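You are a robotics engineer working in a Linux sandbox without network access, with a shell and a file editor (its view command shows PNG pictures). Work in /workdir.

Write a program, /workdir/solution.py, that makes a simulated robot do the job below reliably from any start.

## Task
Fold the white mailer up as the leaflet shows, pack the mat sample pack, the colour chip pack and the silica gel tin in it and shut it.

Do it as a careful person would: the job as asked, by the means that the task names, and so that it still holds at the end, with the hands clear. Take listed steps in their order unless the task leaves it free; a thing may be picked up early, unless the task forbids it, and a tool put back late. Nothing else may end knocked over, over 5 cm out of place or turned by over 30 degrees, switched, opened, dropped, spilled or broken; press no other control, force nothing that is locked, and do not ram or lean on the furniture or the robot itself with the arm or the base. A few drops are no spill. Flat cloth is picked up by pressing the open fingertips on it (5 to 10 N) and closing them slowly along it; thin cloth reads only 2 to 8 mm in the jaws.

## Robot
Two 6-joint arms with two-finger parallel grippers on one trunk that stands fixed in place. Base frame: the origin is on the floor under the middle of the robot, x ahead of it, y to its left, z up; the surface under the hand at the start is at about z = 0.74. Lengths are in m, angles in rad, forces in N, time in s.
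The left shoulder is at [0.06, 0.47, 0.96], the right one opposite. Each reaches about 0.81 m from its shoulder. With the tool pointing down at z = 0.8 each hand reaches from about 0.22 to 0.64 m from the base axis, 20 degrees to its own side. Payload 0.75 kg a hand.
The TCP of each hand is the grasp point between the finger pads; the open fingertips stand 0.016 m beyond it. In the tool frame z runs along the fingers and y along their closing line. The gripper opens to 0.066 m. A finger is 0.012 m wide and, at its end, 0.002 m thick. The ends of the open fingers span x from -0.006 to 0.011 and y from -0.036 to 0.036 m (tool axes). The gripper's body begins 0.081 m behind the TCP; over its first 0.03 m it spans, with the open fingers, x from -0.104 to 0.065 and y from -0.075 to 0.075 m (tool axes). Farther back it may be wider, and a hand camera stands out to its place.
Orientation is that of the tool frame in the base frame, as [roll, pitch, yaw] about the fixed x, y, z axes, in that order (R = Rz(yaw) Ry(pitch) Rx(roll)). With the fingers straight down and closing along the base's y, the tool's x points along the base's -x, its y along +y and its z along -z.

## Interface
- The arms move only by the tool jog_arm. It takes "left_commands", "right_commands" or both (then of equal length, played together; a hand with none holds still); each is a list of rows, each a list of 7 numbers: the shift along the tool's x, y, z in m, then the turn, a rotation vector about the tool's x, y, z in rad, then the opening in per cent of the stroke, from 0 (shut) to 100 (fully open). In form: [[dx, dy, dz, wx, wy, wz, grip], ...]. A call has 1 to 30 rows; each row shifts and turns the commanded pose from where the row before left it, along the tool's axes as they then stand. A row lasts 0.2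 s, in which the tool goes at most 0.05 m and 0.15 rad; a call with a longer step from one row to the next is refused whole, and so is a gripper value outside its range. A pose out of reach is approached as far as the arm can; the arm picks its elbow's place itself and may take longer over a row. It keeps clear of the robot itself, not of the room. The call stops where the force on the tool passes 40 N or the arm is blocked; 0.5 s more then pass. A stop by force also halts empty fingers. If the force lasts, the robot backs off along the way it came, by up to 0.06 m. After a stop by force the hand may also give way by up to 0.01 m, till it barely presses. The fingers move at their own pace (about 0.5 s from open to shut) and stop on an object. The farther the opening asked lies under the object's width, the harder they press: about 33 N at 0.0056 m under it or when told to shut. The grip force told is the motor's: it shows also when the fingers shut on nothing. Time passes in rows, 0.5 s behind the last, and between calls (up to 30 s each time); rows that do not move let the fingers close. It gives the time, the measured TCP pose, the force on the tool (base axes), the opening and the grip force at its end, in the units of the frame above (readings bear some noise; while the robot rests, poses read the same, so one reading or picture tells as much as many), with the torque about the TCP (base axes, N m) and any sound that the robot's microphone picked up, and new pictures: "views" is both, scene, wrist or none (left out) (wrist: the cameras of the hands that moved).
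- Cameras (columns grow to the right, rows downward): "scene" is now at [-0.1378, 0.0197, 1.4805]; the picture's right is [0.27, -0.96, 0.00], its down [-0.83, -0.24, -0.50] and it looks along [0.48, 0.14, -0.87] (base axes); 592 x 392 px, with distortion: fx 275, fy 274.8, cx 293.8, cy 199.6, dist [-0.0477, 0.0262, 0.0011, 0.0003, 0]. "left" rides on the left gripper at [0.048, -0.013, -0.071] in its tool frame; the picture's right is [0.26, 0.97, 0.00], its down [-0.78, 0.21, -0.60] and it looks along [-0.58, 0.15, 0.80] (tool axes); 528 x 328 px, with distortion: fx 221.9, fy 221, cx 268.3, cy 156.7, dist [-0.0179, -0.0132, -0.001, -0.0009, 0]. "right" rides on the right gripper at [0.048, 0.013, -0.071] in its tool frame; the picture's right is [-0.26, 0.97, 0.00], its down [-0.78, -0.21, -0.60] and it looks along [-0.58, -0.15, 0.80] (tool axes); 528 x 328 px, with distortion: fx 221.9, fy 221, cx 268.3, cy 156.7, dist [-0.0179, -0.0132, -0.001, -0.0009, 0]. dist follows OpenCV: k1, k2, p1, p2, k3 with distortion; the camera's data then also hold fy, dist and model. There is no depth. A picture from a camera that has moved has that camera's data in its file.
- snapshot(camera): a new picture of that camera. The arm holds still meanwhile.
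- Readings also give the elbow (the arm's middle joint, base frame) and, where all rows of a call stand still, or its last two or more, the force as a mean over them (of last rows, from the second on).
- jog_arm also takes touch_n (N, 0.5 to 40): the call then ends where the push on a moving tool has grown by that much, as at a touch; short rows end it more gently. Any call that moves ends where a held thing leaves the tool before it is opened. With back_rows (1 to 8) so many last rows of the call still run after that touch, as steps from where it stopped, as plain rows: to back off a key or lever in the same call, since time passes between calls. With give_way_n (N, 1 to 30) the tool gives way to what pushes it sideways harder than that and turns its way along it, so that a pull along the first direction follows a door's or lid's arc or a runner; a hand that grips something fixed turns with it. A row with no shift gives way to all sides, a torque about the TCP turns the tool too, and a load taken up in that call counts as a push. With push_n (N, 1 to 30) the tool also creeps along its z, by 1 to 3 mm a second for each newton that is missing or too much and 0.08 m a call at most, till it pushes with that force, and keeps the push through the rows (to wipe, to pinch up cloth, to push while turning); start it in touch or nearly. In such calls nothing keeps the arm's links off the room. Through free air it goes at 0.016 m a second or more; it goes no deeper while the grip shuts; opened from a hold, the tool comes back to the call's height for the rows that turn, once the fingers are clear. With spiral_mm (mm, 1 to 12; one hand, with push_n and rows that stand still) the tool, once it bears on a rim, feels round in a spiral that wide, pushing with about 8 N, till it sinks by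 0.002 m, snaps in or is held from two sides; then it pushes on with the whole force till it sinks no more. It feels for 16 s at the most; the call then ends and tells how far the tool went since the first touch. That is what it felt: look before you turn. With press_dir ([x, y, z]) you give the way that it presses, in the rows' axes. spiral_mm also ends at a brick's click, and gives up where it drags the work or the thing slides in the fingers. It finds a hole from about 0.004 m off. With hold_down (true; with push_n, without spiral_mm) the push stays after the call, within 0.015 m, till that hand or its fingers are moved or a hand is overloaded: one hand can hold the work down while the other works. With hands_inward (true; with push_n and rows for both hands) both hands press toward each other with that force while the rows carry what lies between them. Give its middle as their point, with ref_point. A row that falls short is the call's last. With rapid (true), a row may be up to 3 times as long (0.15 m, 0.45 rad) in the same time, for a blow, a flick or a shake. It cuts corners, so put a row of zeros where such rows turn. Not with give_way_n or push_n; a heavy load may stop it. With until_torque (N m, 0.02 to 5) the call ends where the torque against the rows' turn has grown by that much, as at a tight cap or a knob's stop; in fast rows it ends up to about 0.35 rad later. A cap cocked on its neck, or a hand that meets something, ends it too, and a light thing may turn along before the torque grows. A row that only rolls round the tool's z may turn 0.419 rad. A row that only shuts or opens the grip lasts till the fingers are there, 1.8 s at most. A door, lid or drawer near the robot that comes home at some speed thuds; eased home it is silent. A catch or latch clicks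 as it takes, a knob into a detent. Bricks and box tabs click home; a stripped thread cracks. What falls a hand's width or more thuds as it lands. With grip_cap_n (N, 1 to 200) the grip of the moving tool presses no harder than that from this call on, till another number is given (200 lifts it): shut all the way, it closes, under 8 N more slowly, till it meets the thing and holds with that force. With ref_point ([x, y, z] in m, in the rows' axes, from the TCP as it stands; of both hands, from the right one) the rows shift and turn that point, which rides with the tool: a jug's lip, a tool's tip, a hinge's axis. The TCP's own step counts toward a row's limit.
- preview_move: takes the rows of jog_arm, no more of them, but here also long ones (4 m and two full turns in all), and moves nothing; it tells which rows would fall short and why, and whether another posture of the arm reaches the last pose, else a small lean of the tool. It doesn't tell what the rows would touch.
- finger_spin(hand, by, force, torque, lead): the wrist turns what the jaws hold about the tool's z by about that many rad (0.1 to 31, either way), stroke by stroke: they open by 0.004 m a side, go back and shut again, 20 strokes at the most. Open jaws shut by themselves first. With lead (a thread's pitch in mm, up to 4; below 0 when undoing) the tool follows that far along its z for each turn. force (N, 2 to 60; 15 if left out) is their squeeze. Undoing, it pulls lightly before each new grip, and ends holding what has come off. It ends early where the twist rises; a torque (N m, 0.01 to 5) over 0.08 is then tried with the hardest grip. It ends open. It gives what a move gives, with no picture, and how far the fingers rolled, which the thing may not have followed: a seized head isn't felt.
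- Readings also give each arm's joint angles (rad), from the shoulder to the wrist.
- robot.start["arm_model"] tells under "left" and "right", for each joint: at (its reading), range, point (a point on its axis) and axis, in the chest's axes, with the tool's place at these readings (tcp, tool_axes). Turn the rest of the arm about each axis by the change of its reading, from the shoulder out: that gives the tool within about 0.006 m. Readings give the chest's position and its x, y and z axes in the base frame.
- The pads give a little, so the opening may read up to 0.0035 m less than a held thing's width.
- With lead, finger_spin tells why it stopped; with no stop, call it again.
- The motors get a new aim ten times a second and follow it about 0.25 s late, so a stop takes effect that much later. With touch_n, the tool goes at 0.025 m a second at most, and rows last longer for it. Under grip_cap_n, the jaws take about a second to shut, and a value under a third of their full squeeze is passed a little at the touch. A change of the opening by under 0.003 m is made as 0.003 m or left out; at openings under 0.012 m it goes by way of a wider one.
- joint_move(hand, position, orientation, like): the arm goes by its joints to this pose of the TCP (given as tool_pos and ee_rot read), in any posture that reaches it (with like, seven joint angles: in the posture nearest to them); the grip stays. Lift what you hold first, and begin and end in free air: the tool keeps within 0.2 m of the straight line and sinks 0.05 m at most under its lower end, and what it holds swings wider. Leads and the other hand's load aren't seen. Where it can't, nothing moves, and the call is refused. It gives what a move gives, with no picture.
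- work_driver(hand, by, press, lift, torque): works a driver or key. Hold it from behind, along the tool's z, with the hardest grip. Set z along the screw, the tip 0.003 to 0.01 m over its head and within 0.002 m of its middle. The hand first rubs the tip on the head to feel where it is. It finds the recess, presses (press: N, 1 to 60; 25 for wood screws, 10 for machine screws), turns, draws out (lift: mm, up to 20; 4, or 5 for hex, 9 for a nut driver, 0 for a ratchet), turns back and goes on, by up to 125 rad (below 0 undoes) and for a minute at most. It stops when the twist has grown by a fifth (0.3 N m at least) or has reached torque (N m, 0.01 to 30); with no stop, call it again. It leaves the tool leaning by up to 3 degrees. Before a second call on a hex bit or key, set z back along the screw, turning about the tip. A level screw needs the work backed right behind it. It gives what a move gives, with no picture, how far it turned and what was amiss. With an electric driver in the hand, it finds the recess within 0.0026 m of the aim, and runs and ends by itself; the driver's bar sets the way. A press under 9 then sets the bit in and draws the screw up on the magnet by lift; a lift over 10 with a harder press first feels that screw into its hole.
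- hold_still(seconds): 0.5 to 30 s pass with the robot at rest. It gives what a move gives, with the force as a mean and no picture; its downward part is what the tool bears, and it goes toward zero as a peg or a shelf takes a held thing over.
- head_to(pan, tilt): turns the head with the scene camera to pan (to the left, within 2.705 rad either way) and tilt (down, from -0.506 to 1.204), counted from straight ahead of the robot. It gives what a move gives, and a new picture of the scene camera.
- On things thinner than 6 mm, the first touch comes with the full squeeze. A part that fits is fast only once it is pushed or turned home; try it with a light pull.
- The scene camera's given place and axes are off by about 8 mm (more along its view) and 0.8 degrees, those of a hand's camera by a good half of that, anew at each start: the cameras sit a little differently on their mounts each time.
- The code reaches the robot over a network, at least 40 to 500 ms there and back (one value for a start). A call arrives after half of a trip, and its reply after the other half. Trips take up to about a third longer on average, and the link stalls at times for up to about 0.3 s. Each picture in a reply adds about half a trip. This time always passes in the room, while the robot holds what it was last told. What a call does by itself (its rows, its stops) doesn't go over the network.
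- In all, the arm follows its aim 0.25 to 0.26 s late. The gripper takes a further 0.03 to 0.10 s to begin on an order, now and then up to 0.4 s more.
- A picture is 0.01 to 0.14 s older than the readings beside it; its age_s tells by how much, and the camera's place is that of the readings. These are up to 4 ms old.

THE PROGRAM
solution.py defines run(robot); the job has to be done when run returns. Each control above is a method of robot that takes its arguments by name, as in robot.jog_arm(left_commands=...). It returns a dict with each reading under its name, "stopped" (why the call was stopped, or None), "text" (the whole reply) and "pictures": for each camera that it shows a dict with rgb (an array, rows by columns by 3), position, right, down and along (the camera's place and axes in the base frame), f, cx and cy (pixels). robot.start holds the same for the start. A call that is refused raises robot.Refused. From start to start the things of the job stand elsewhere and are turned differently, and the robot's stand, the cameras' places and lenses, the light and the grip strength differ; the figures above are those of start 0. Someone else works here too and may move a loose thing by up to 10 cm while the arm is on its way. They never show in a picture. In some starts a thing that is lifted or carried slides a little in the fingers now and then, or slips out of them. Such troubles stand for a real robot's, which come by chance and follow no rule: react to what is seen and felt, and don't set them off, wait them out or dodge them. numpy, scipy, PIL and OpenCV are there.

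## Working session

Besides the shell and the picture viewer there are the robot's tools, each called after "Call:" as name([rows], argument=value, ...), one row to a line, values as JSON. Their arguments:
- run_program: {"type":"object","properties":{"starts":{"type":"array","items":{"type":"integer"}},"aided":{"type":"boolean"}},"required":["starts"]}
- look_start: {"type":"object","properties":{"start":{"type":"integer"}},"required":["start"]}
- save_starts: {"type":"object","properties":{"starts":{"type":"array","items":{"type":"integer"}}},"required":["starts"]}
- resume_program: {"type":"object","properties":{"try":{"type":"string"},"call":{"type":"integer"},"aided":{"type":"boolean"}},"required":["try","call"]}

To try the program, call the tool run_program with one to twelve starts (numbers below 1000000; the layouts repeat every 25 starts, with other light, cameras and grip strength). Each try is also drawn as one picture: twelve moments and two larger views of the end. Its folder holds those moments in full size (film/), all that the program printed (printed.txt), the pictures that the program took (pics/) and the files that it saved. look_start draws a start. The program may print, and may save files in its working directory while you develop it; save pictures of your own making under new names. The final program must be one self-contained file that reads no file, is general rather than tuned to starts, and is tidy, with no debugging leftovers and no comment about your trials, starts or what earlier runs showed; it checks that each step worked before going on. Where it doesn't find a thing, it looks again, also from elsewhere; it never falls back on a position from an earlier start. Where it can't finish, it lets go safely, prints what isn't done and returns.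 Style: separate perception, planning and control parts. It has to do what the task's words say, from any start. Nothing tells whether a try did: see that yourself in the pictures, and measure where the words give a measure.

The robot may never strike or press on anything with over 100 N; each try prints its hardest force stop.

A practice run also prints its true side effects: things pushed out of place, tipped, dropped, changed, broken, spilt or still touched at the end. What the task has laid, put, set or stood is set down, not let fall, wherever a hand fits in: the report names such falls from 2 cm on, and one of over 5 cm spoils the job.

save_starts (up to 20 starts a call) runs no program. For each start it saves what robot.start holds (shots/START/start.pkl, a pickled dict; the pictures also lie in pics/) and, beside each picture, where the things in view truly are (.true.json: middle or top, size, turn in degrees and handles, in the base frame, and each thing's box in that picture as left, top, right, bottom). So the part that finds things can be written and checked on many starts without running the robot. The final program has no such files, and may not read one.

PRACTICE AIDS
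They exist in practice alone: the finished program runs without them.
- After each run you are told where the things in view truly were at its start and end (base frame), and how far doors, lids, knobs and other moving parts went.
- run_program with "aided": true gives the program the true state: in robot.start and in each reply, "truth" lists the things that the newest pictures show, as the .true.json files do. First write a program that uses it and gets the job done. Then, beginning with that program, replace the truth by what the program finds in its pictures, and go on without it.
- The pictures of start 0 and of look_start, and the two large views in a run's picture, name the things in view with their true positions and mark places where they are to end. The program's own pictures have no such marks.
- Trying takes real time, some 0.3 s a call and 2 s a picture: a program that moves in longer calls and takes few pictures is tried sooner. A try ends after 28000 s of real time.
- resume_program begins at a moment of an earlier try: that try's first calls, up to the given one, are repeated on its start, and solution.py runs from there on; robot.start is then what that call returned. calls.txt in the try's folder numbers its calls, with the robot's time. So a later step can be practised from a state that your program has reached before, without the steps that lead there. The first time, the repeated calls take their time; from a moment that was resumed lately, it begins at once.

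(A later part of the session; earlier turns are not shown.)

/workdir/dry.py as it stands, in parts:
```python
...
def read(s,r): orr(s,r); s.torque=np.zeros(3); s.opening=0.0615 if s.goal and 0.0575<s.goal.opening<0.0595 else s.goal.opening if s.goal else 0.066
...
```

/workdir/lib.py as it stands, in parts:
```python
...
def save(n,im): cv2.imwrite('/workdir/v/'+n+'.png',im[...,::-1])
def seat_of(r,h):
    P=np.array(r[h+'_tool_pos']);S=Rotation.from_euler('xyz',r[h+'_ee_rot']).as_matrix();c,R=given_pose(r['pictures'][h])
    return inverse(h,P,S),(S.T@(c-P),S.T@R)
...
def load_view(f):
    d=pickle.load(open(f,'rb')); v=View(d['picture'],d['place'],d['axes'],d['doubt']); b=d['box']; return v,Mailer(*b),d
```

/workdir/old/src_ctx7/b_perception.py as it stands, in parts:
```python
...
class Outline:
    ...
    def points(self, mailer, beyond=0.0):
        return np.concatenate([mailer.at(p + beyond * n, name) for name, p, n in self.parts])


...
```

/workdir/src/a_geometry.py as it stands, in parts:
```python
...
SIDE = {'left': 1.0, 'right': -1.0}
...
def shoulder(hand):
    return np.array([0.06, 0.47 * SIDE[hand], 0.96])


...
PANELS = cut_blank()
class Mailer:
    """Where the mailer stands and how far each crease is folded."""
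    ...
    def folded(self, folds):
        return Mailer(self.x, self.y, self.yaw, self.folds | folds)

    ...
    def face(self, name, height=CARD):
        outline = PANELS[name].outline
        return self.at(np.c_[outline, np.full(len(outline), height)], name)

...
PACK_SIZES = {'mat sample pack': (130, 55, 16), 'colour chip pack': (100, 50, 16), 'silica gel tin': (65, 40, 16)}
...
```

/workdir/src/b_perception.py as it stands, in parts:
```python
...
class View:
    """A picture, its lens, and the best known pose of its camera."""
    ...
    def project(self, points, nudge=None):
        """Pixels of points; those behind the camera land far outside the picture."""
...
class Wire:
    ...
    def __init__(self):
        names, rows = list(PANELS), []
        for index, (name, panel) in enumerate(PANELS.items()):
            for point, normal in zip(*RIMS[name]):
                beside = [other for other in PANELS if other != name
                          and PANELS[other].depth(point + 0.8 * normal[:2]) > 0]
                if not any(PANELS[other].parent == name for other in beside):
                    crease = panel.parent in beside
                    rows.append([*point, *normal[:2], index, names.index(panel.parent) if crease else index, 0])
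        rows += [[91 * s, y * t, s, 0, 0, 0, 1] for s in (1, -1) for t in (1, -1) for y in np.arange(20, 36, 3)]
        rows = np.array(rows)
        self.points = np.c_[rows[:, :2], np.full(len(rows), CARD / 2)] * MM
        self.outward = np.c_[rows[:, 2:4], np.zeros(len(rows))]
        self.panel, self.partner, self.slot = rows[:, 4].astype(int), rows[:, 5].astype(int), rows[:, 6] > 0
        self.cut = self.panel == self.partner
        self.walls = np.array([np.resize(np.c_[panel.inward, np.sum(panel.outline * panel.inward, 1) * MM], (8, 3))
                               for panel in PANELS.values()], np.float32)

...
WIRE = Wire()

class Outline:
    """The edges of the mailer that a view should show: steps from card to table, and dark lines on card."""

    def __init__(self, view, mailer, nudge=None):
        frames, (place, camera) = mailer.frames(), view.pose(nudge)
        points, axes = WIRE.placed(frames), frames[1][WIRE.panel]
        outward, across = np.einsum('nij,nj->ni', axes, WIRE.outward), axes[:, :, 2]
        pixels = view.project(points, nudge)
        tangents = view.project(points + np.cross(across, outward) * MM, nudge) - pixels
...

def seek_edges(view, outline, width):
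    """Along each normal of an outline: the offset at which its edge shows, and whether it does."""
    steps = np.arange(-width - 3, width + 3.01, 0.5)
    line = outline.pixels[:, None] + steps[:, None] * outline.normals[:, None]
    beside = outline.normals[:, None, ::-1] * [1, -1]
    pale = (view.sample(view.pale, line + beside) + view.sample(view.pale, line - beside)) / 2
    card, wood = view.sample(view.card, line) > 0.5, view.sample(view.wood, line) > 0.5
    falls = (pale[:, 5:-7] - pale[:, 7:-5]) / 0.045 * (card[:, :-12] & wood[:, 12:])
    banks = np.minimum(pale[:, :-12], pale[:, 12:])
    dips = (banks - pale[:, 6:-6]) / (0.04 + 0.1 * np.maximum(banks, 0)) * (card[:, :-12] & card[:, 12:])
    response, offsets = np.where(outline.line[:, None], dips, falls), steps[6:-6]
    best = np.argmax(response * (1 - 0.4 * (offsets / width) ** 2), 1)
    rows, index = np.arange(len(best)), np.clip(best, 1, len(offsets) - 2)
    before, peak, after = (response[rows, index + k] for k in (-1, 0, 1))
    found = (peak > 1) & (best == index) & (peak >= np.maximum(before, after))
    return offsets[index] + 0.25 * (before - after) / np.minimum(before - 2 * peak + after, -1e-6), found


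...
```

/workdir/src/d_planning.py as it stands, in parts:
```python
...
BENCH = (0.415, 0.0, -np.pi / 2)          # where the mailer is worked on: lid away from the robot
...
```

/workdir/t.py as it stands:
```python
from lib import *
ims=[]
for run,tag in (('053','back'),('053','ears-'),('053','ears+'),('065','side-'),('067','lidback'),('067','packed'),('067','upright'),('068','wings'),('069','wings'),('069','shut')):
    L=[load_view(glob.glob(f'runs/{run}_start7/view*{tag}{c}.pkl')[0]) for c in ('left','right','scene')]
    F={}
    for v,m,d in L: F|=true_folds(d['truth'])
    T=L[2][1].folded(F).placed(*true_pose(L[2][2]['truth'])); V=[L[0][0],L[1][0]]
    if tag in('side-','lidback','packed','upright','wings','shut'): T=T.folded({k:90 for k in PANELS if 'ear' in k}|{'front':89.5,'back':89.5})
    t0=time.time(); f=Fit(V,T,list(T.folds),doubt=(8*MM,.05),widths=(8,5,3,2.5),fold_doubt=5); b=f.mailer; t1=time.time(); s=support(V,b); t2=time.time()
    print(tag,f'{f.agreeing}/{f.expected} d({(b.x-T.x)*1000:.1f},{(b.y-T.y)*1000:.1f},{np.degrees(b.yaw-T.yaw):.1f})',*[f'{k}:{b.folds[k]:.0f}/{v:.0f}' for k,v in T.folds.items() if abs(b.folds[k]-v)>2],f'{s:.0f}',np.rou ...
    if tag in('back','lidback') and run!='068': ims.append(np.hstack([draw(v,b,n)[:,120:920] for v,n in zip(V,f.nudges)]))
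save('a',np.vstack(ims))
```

View /workdir/v/a.png

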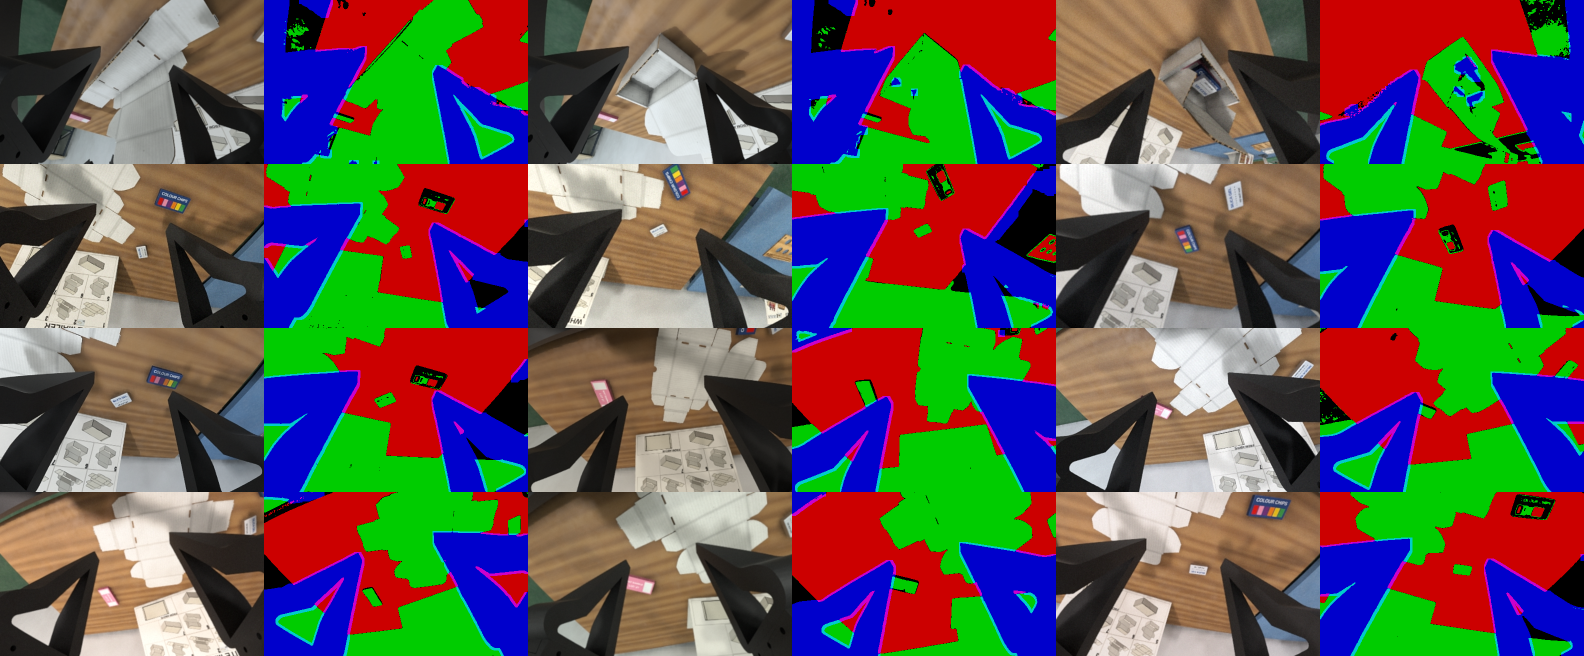

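```bash
cd /workdir; cat > t1.py <<'E'
from lib import *
v,m,d=load_view('runs/067_start7/view501lidbackleft.pkl'); m=m.folded({k:90 for k in PANELS if 'ear' in k}|{'front':89.5,'back':89.5})
src=open('src/b_perception.py').read(); a=src.index('class Outline'); b=src.index('def seek_edges'); exec(src[a:b].rstrip()+'\n        self.L=locals()\n')
o=Outline(v,m); L=o.L; N=list(PANELS)
i=np.flatnonzero((WIRE.panel==N.index('outer-'))&~WIRE.cut)[::6]
for k in i: print(WIRE.points[k]*1000,L['pixels'][k],L['behind'][k],L['ahead'][k],L['covered'][:,k],L['seen'][k],round(L['half'][k],1),L['normals'][k],k in o.chosen)
E
python t1.py
```

```text
[-98.2 -51.7   1.5] [263.4  68.2] True True [False False False] True 1.4 [ 0.6 -0.8] False
[-98.2 -26.9   1.5] [280.9  82.1] True True [False False False] True 1.3 [ 0.6 -0.8] False
[-98.2  -2.1   1.5] [297.   94.9] True True [False False False] True 1.3 [ 0.6 -0.8] False
[-98.2  22.8   1.5] [311.7 106.7] True True [ True False False] False 1.2 [ 0.6 -0.8] False
[-98.2  47.6   1.5] [325.3 117.6] True True [ True  True  True] False 1.2 [ 0.6 -0.8] False
```

```bash
cd /workdir; sed -i 's/\* MM\], (8, 3))/* MM], (10, 3))/' src/b_perception.py; sed -i "s/tag in('back','lidback')/tag in('ears+','wings') and run!='068'/; s/ and run!='068' and run/ and run/" t.py; python t.py
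```

```text
back 354/588 d(-0.2,0.1,-0.9) front:73/78 back:87/83 lid:4/9 front ear+:2/-1 wing+:3/5 outer+:-3/0 wing-:3/0 144 [  1.  -0.   0.   7.   2.  -1.  -1.   0.   0. -12.  -5.   4.]
ears- 400/538 d(-0.9,-1.2,-0.5) back:76/73 lid:6/9 wing+:8/5 outer+:-4/0 top+:2/0 inner+:20/16 wing-:-3/0 top-:3/1 50 [ -1.  -0.  -0.   3.   2.  -3.   1.   0.  -1. -12.  -3.  -2.]
ears+ 413/553 d(-1.2,-1.9,-0.7) lid:7/9 6 [ -1.  -0.   1.   2.   1.   1.   1.   0.  -1. -14.  -5.  -6.]
side- 371/519 d(-1.9,-0.7,-0.1) top+:77/86 top-:70/86 -25 [-1.  1. -0. -0.  2.  1.  1. -1. -2. -6. -4. -5.]
lidback 432/581 d(-1.6,-0.8,-0.2) top+:73/86 top-:71/86 34 [-1.  1.  1. -2.  5.  0.  1. -1. -2. -7. -4. -4.]
packed 417/564 d(-1.9,-0.8,-0.1) top+:76/86 top-:72/85 -37 [-1.  1.  0. -2.  4.  1.  1. -1. -2. -7. -2. -5.]
upright 376/525 d(-0.7,-1.4,0.1) back:92/90 top+:73/86 top-:70/85 -13 [-1.  1.  1. -2.  3.  1.  1. -1. -2. -6. -5. -4.]
wings 398/575 d(-1.0,-1.7,-0.1) back:92/90 lid:21/24 wing+:79/82 top+:75/86 top-:75/85 -20 [-1.  1.  1. -2.  3.  2.  1. -1. -2. -8. -5. -6.]
wings 368/545 d(-1.5,-1.5,-0.1) back:92/90 wing+:84/87 top+:80/86 top-:81/85 -61 [ -1.   1.   0.  -0.   3.   2.   1.  -1.  -1. -10.  -6.  -5.]
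shut 443/573 d(-1.3,-1.2,0.1) back:92/90 tuck:103/96 top+:77/85 top-:78/85 75 [-1.  1.  1. -1.  4.  1.  1. -1. -1. -9. -4. -5.]
```

View /workdir/v/a.png

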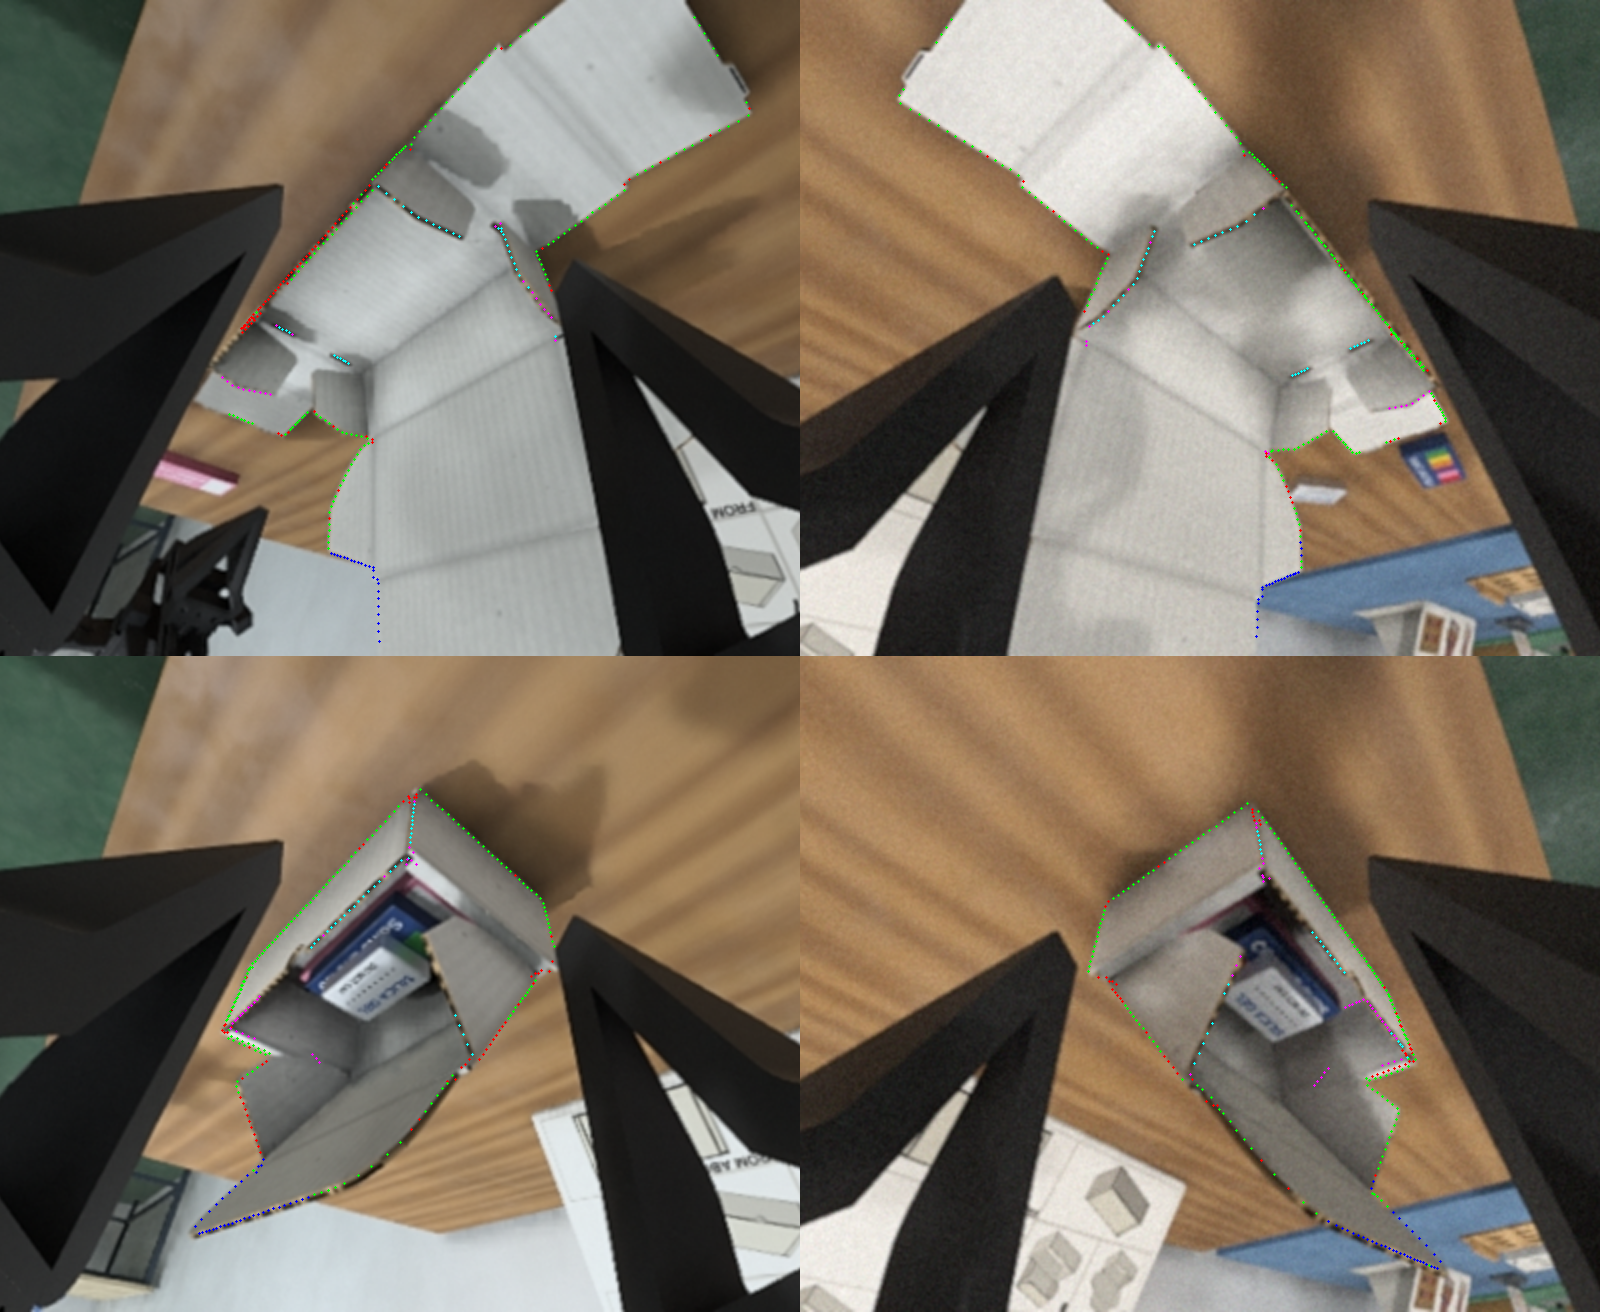

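```bash
cd /workdir; cat > t1.py <<'E'
from lib import *
tiles=[]
for s in range(25):
    T={t['name']:t for c in('scene','left','right') for t in json.load(open(f'shots/{s}/pics/000_{c}.true.json'))['things']}
    im=np.full((210,300,3),255,np.uint8); px=lambda p:np.int32(np.c_[150-np.atleast_2d(p)[:,1]*240,215-np.atleast_2d(p)[:,0]*240])
    d=pickle.load(open(f'shots/{s}/start.pkl','rb')); v=View(d['pictures']['scene']); gx,gy=np.meshgrid((215-np.arange(210))/240,(150-np.arange(300))/240,indexing='ij')
    uv=v.project(np.stack([gx,gy,gx*0+.74],-1)).astype(np.float32); im=cv2.remap(np.ascontiguousarray(v.rgb),uv[...,0],uv[...,1],cv2.INTER_LINEAR)
    B=Mailer(*BENCH)
    for n in PANELS: cv2.polylines(im,[px(B.face(n))],True,(0,255,0),1)
    for h in SIDE: cv2.circle(im,tuple(px(shoulder(h))[0].tolist()),int(.6*240),(255,255,0),1)
    for n in PACK_SIZES:
        if n in T: cv2.circle(im,tuple(px(T[n]['centre'])[0].tolist()),3,(255,0,0),-1)
    cv2.putText(im,str(s),(2,14),0,.5,(255,255,0),2); tiles.append(im)
save('a',np.vstack([np.hstack(tiles[i:i+5]) for i in range(0,25,5)]))
E
python t1.py
```

```text
(no output)
```

View /workdir/v/a.png

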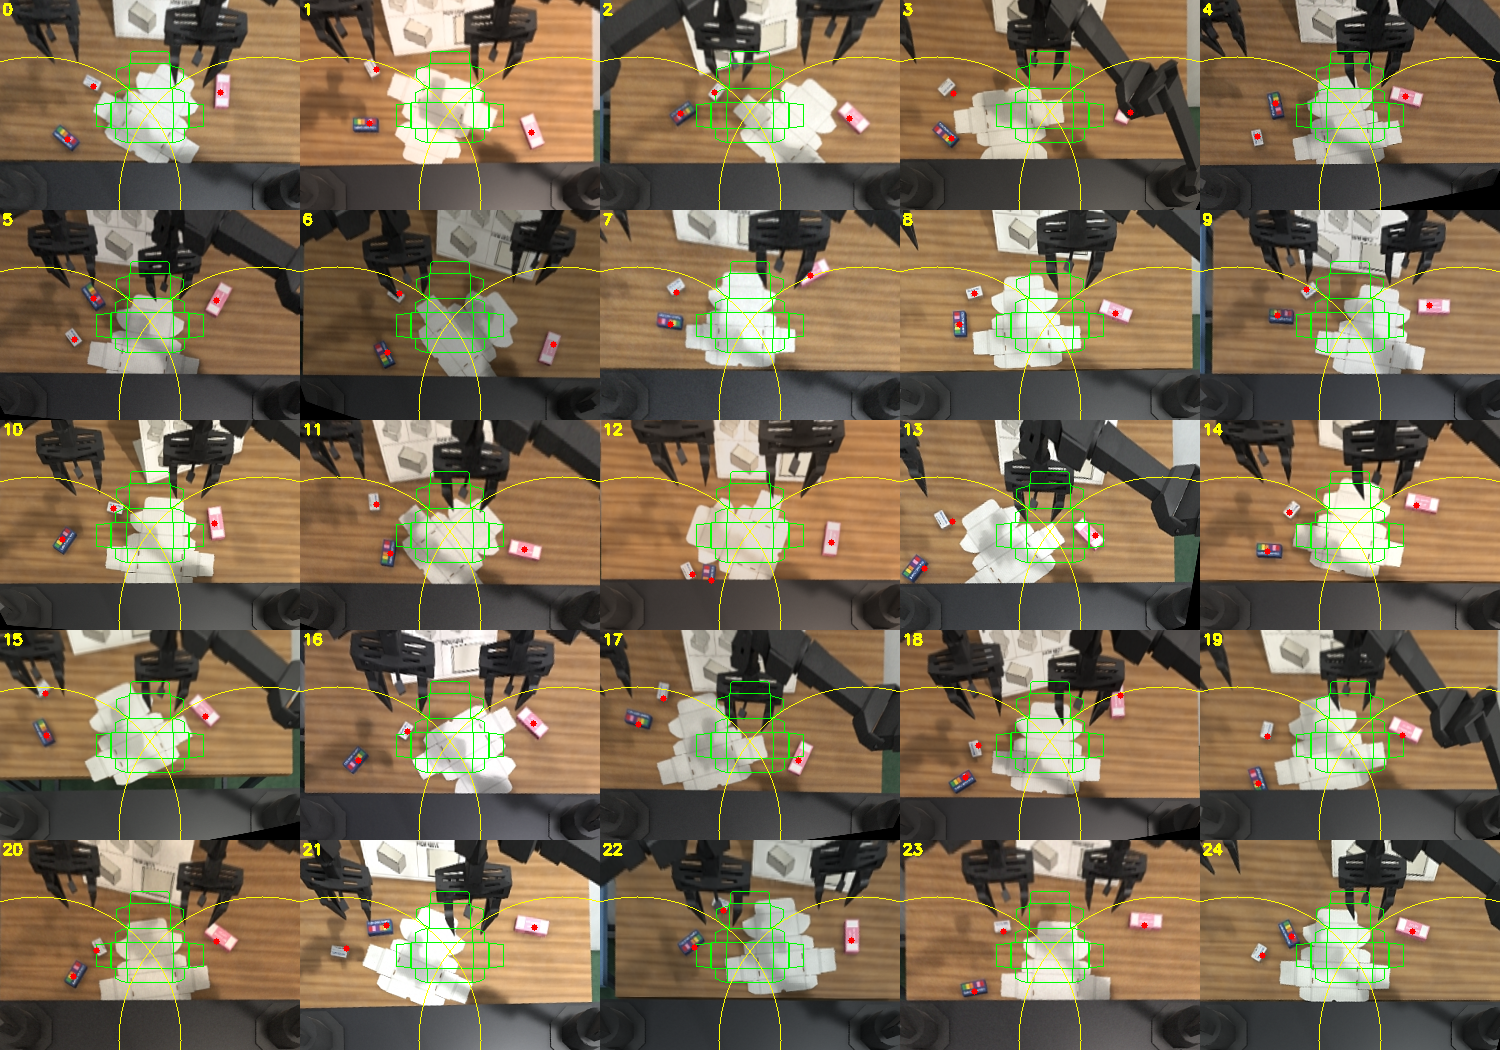

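```bash
cd /workdir; ls; wc -l src/*.py exp.py dev.py; cat src/a_geometry.py
```

```text
dev.py
dr.sh
dry.py
exp.py
exp2.py
exp_main.py
hand.py
last
lg.sh
lib.py
mk.sh
mont.py
old
pics
runs
search.py
shots
solution.py
src
start0
stiff2.pkl
t.py
t1.py
v
  279 src/a_geometry.py
  354 src/b_perception.py
  211 src/c_control.py
  371 src/d_planning.py
  239 src/e_job.py
  133 exp.py
   76 dev.py
 1663 total
"""Fold a roll-end mailer from its flat blank, pack three things in it and shut it.

Parts: geometry (arms and mailer), perception, control, planning and the job itself.
Lengths are in metres and angles in radians, except in the mailer's own frame, where
places are given in millimetres and folds in degrees.
"""
import cv2
import numpy as np
from scipy.ndimage import gaussian_filter, map_coordinates
from scipy.optimize import least_squares
from scipy.spatial.transform import Rotation

# ======================================================================================
# Geometry
# ======================================================================================

MM = 0.001
TABLE = 0.74
UP = np.array([0.0, 0.0, 1.0])
SIDE = {'left': 1.0, 'right': -1.0}
OTHER = {'left': 'right', 'right': 'left'}


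class Trouble(Exception):
    """A step cannot be done as planned."""


def rot_x(angle):
    c, s = np.cos(angle), np.sin(angle)
    return np.array([[1, 0, 0], [0, c, -s], [0, s, c]])


def rot_y(angle):
    c, s = np.cos(angle), np.sin(angle)
    return np.array([[c, 0, s], [0, 1, 0], [-s, 0, c]])


def rot_z(angle):
    c, s = np.cos(angle), np.sin(angle)
    return np.array([[c, -s, 0], [s, c, 0], [0, 0, 1]])


def turn(vector):
    """The rotation matrix of a rotation vector."""
    return cv2.Rodrigues(np.array(vector, float))[0]


def turn_of(matrix):
    return Rotation.from_matrix(matrix).as_rotvec()


def unit(vectors):
    vectors = np.asarray(vectors, float)
    return vectors / np.maximum(np.linalg.norm(vectors, axis=-1, keepdims=True), 1e-12)


def wrap(angle):
    return (angle + np.pi) % (2 * np.pi) - np.pi


def spaced(start, end, step):
    """Even values from start (left out) to end, at most one step apart."""
    return np.linspace(start, end, max(1, int(np.ceil(abs(end - start) / step))) + 1)[1:]


# ------------------------------------------------------------------------------ the arms

Q_MIN = np.array([-3.0, -1.78, 0.1, -2.95, -1.75, -2.95])
Q_MAX = np.array([3.0, 1.18, 3.05, 2.95, 2.12, 2.95])
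UPPER_ARM, FOREARM, HAND = np.array([0.05955, 0.0, 0.3]), 0.3, 0.1998
FLANGE = np.array([[0, 0, 1.0], [0, 1.0, 0], [-1.0, 0, 0]])
TIP = np.array([3.7, 0.0, 15.5]) * MM        # middle between the fingers' ends, from the TCP
STROKE = 66 * MM


def shoulder(hand):
    return np.array([0.06, 0.47 * SIDE[hand], 0.96])


def linkage(hand, q):
    """TCP, tool axes, and each joint's axis with a point on it."""
    mirror, base = -SIDE[hand], shoulder(hand)
    waist = rot_z(mirror * q[0])
    upper = waist @ rot_y(q[1])
    elbow = base + upper @ UPPER_ARM
    fore = upper @ rot_y(q[2] - np.pi / 2)
    wrist = elbow + fore[:, 0] * FOREARM
    rolled = fore @ rot_x(mirror * q[3])
    bent = rolled @ rot_y(q[4])
    axes = np.array([mirror * UP, waist[:, 1], waist[:, 1], mirror * fore[:, 0], rolled[:, 1],
                     mirror * bent[:, 0]])
    return (wrist + bent[:, 0] * HAND, bent @ rot_x(mirror * q[5]) @ FLANGE, axes,
            np.array([base, base, elbow, wrist, wrist, wrist]))


def forward(hand, q):
    return linkage(hand, q)[:2]


def inverse(hand, tcp, axes, bend=1):
    """Joint angles for a tool pose, or None beyond the reach; bend is the sign of the wrist's bend."""
    mirror = -SIDE[hand]
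    wrist = tcp - axes[:, 2] * HAND - shoulder(hand)
    out, far, upper = np.hypot(*wrist[:2]), np.linalg.norm(wrist), np.linalg.norm(UPPER_ARM)
    cosine = (upper ** 2 + far ** 2 - FOREARM ** 2) / (2 * upper * far)
    if abs(cosine) >= 1:
        return None
    rise = np.arctan2(wrist[2], out) + np.arccos(cosine)
    q1 = mirror * np.arctan2(wrist[1], wrist[0])
    q2 = np.arctan2(UPPER_ARM[2], UPPER_ARM[0]) - rise
    q3 = np.pi / 2 - q2 - np.arctan2(wrist[2] - upper * np.sin(rise), out - upper * np.cos(rise))
    rest = (rot_z(mirror * q1) @ rot_y(q2 + q3 - np.pi / 2)).T @ axes @ FLANGE.T
    return np.array([q1, q2, q3, mirror * np.arctan2(bend * rest[1, 0], -bend * rest[2, 0]),
                     bend * np.arccos(np.clip(rest[0, 0], -1, 1)),
                     mirror * np.arctan2(bend * rest[0, 1], bend * rest[0, 2])])


def posture(hand, tip, axes, bend=1):
    """Joint angles for a pose of the fingertips, within range and with the wrist not straight, or None."""
    q = inverse(hand, tip - axes @ TIP, axes, bend)
    return q if q is not None and np.all(q > Q_MIN) and np.all(q < Q_MAX) and abs(q[4]) > 0.13 else None


def pointing(azimuth, elevation, roll=0.0):
    """Tool axes, from degrees. Without roll the fingers close level and the camera hangs below."""
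    azimuth, elevation, roll = np.radians([azimuth, elevation, roll])
    return rot_z(azimuth) @ rot_y(elevation) @ rot_x(roll) @ FLANGE


def bearing(hand, point):
    """Azimuth in degrees from a hand's shoulder to a point."""
    way = np.asarray(point)[:2] - shoulder(hand)[:2]
    return np.degrees(np.arctan2(way[1], way[0]))


def finger_corners(opening, side, length=35.0):
    """Corners of one finger in the tool frame: four at its end, then four farther back."""
    part = length / 35.0
    rings = ((0.0, (-1.1, 8.6), (0.0, 0.94)),
             (length, (-1.1 - 12.0 * part, 8.6 + 7.3 * part), (3.0 * part, 0.94 + 14.6 * part)))
    return np.array([[x * MM, side * (opening / 2 + y * MM), TIP[2] - back * MM]
                     for back, xs, ys in rings for x in xs for y in ys])


def hand_boxes(hand, opening):
    """Lowest and highest corners of boxes round a hand, in its tool's axes and from its fingertips."""
    half, eye = opening / 2 / MM, -13 * SIDE[hand]
    return np.array([[(-14, -half - 14, -12), (16, half + 14, 16)], [(-29, -half - 27, -81), (25, half + 27, -12)],
                     [(-30, -76, -104), (24, 76, -76)], [(24, eye - 14, -102), (65, eye + 14, -72)],
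                     [(-112, -24, -135), (10, 24, -83)], [(-32, -32, -220), (32, 32, -132)]]) * MM - TIP


def box_points(low, high, step):
    """Points all through a box, its corners among them."""
    return np.stack(np.meshgrid(*[np.r_[a, spaced(a, b, step)] for a, b in zip(low, high)]), -1).reshape(-1, len(low))


# ---------------------------------------------------------------------------- the mailer
# Its frame: X along the base's long side, Y toward the lid, Z up from the table.

CARD = 3.0


class Panel:
    """A rigid piece of the blank: its outline when flat, and the crease that it hangs on."""

    def __init__(self, parent, crease, outward, outline):
        self.parent = parent
        self.outward = np.array([*outward, 0.0])
        self.pivot = self.outward * crease + UP * CARD / 2
        self.axis = np.cross(self.outward, UP)
        outline = np.array(outline, float)
        area = np.sum(outline[:, 0] * np.roll(outline[:, 1], -1) - outline[:, 1] * np.roll(outline[:, 0], -1))
        self.outline = outline if area > 0 else outline[::-1]
        sides = unit(np.roll(self.outline, -1, 0) - self.outline)
        self.inward = np.c_[-sides[:, 1], sides[:, 0]]
        grid = box_points(outline.min(0), outline.max(0), 14)
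        grid = np.vstack([outline, grid[self.depth(grid) > -2]])
        self.points = np.c_[grid, np.full(len(grid), CARD / 2)]

    def depth(self, places):
        """How far places lie within the outline; below zero they lie outside."""
        return np.min(places @ self.inward.T - np.sum(self.outline * self.inward, 1), -1)


def cut_blank():
    """The panels by name, parents first. A name ends in + or - for the side of X."""
    def both_sides(half):
        return half + [(-x, y) for x, y in reversed(half)]

    def band(x0, x1, y0, y1):
        return [(x0, -y0), (x1, -y1), (x1, y1), (x0, y0)]

    panels = {
        'base': Panel(None, 0, (0, 1), both_sides([(98, -52.5), (98, 52.5)])),
        'front': Panel('base', 52.5, (0, -1), both_sides([(94.5, -52.5), (94.5, -112.7)])),
        'back': Panel('base', 52.5, (0, 1), both_sides([(94.5, 52.5), (94.5, 113.5)])),
        'lid': Panel('back', 113.5, (0, 1), both_sides([(87.3, 113.5), (87.3, 214.8)])),
        'tuck': Panel('lid', 214.8, (0, 1), both_sides([(82.4, 214.8), (82.4, 246), (79.5, 257),
                                                        (71.4, 265), (60.4, 268)])),
    }
    ear = [(94.7, 54.5), (140, 55.5), (142.7, 58), (142.7, 95.7), (117.5, 110), (94.7, 111.3)]
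    wing = [(87.3, 115.5), (100, 118.5), (112, 127.5), (125, 141), (138.5, 158.5), (138, 189.5), (87.3, 207.3)]
    for mark, s in (('+', 1), ('-', -1)):
        for name, parent, crease, outline in (
                ('front ear', 'front', 94.7, [(x, -y) for x, y in ear]),
                ('back ear', 'back', 94.7, ear),
                ('wing', 'lid', 87.3, wing),
                ('outer', 'base', 98.2, band(98.2, 159.4, 53.8, 53.8)),
                ('top', 'outer' + mark, 159.4, band(159.4, 166.2, 49.7, 49.5)),
                ('inner', 'top' + mark, 166.2, band(166.2, 224.7, 49.5, 47))):
            panels[name + mark] = Panel(parent, crease, (s, 0), [(s * x, y) for x, y in outline])
    return panels


PANELS = cut_blank()


class Mailer:
    """Where the mailer stands and how far each crease is folded."""

    def __init__(self, x, y, yaw, folds=None):
        self.x, self.y, self.yaw = x, y, yaw
        self.folds = {name: 0.0 for name in PANELS if name != 'base'} | (folds or {})
        self.origin, self.axes = np.array([x, y, TABLE]), rot_z(yaw)
        self._frames = {'base': (self.origin, self.axes)}

    def folded(self, folds):
        return Mailer(self.x, self.y, self.yaw, self.folds | folds)

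    def placed(self, x, y, yaw):
        return Mailer(x, y, yaw, self.folds)

    def frame(self, name):
        """Origin and axes of the flat blank's frame as this panel carries it."""
        if name not in self._frames:
            panel = PANELS[name]
            origin, axes = self.frame(panel.parent)
            swing = turn(panel.axis * np.radians(self.folds[name]))
            self._frames[name] = origin + axes @ (panel.pivot - swing @ panel.pivot) * MM, axes @ swing
        return self._frames[name]

    def frames(self):
        """The origins and axes of all panels."""
        return tuple(map(np.array, zip(*map(self.frame, PANELS))))

    def at(self, places, name='base'):
        """Robot coordinates of places given on a panel of the flat blank."""
        origin, axes = self.frame(name)
        return origin + np.asarray(places, float) @ axes.T * MM

    def local(self, points, name='base'):
        origin, axes = self.frame(name)
        return (np.asarray(points) - origin) @ axes / MM

    def face(self, name, height=CARD):
        outline = PANELS[name].outline
        return self.at(np.c_[outline, np.full(len(outline), height)], name)

    def cloud(self):
        return np.vstack([self.at(panel.points, name) for name, panel in PANELS.items()])

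    def tool(self, azimuth, elevation, roll=0.0):
        """Tool axes with the azimuth counted from the mailer's X."""
        return self.axes @ pointing(azimuth, elevation, roll)


# ------------------------------------------------------------------------ the things to pack

PACK_SIZES = {'mat sample pack': (130, 55, 16), 'colour chip pack': (100, 50, 16), 'silica gel tin': (65, 40, 16)}


class Pack:
    """A box-shaped thing that lies flat, its underside at the height floor, its length along yaw."""

    def __init__(self, name, x, y, yaw, floor=TABLE):
        self.name, self.x, self.y, self.yaw, self.floor = name, x, y, yaw, floor
        self.size = np.array(PACK_SIZES[name]) * MM
        self.origin, self.axes = np.array([x, y, floor]), rot_z(yaw)
```

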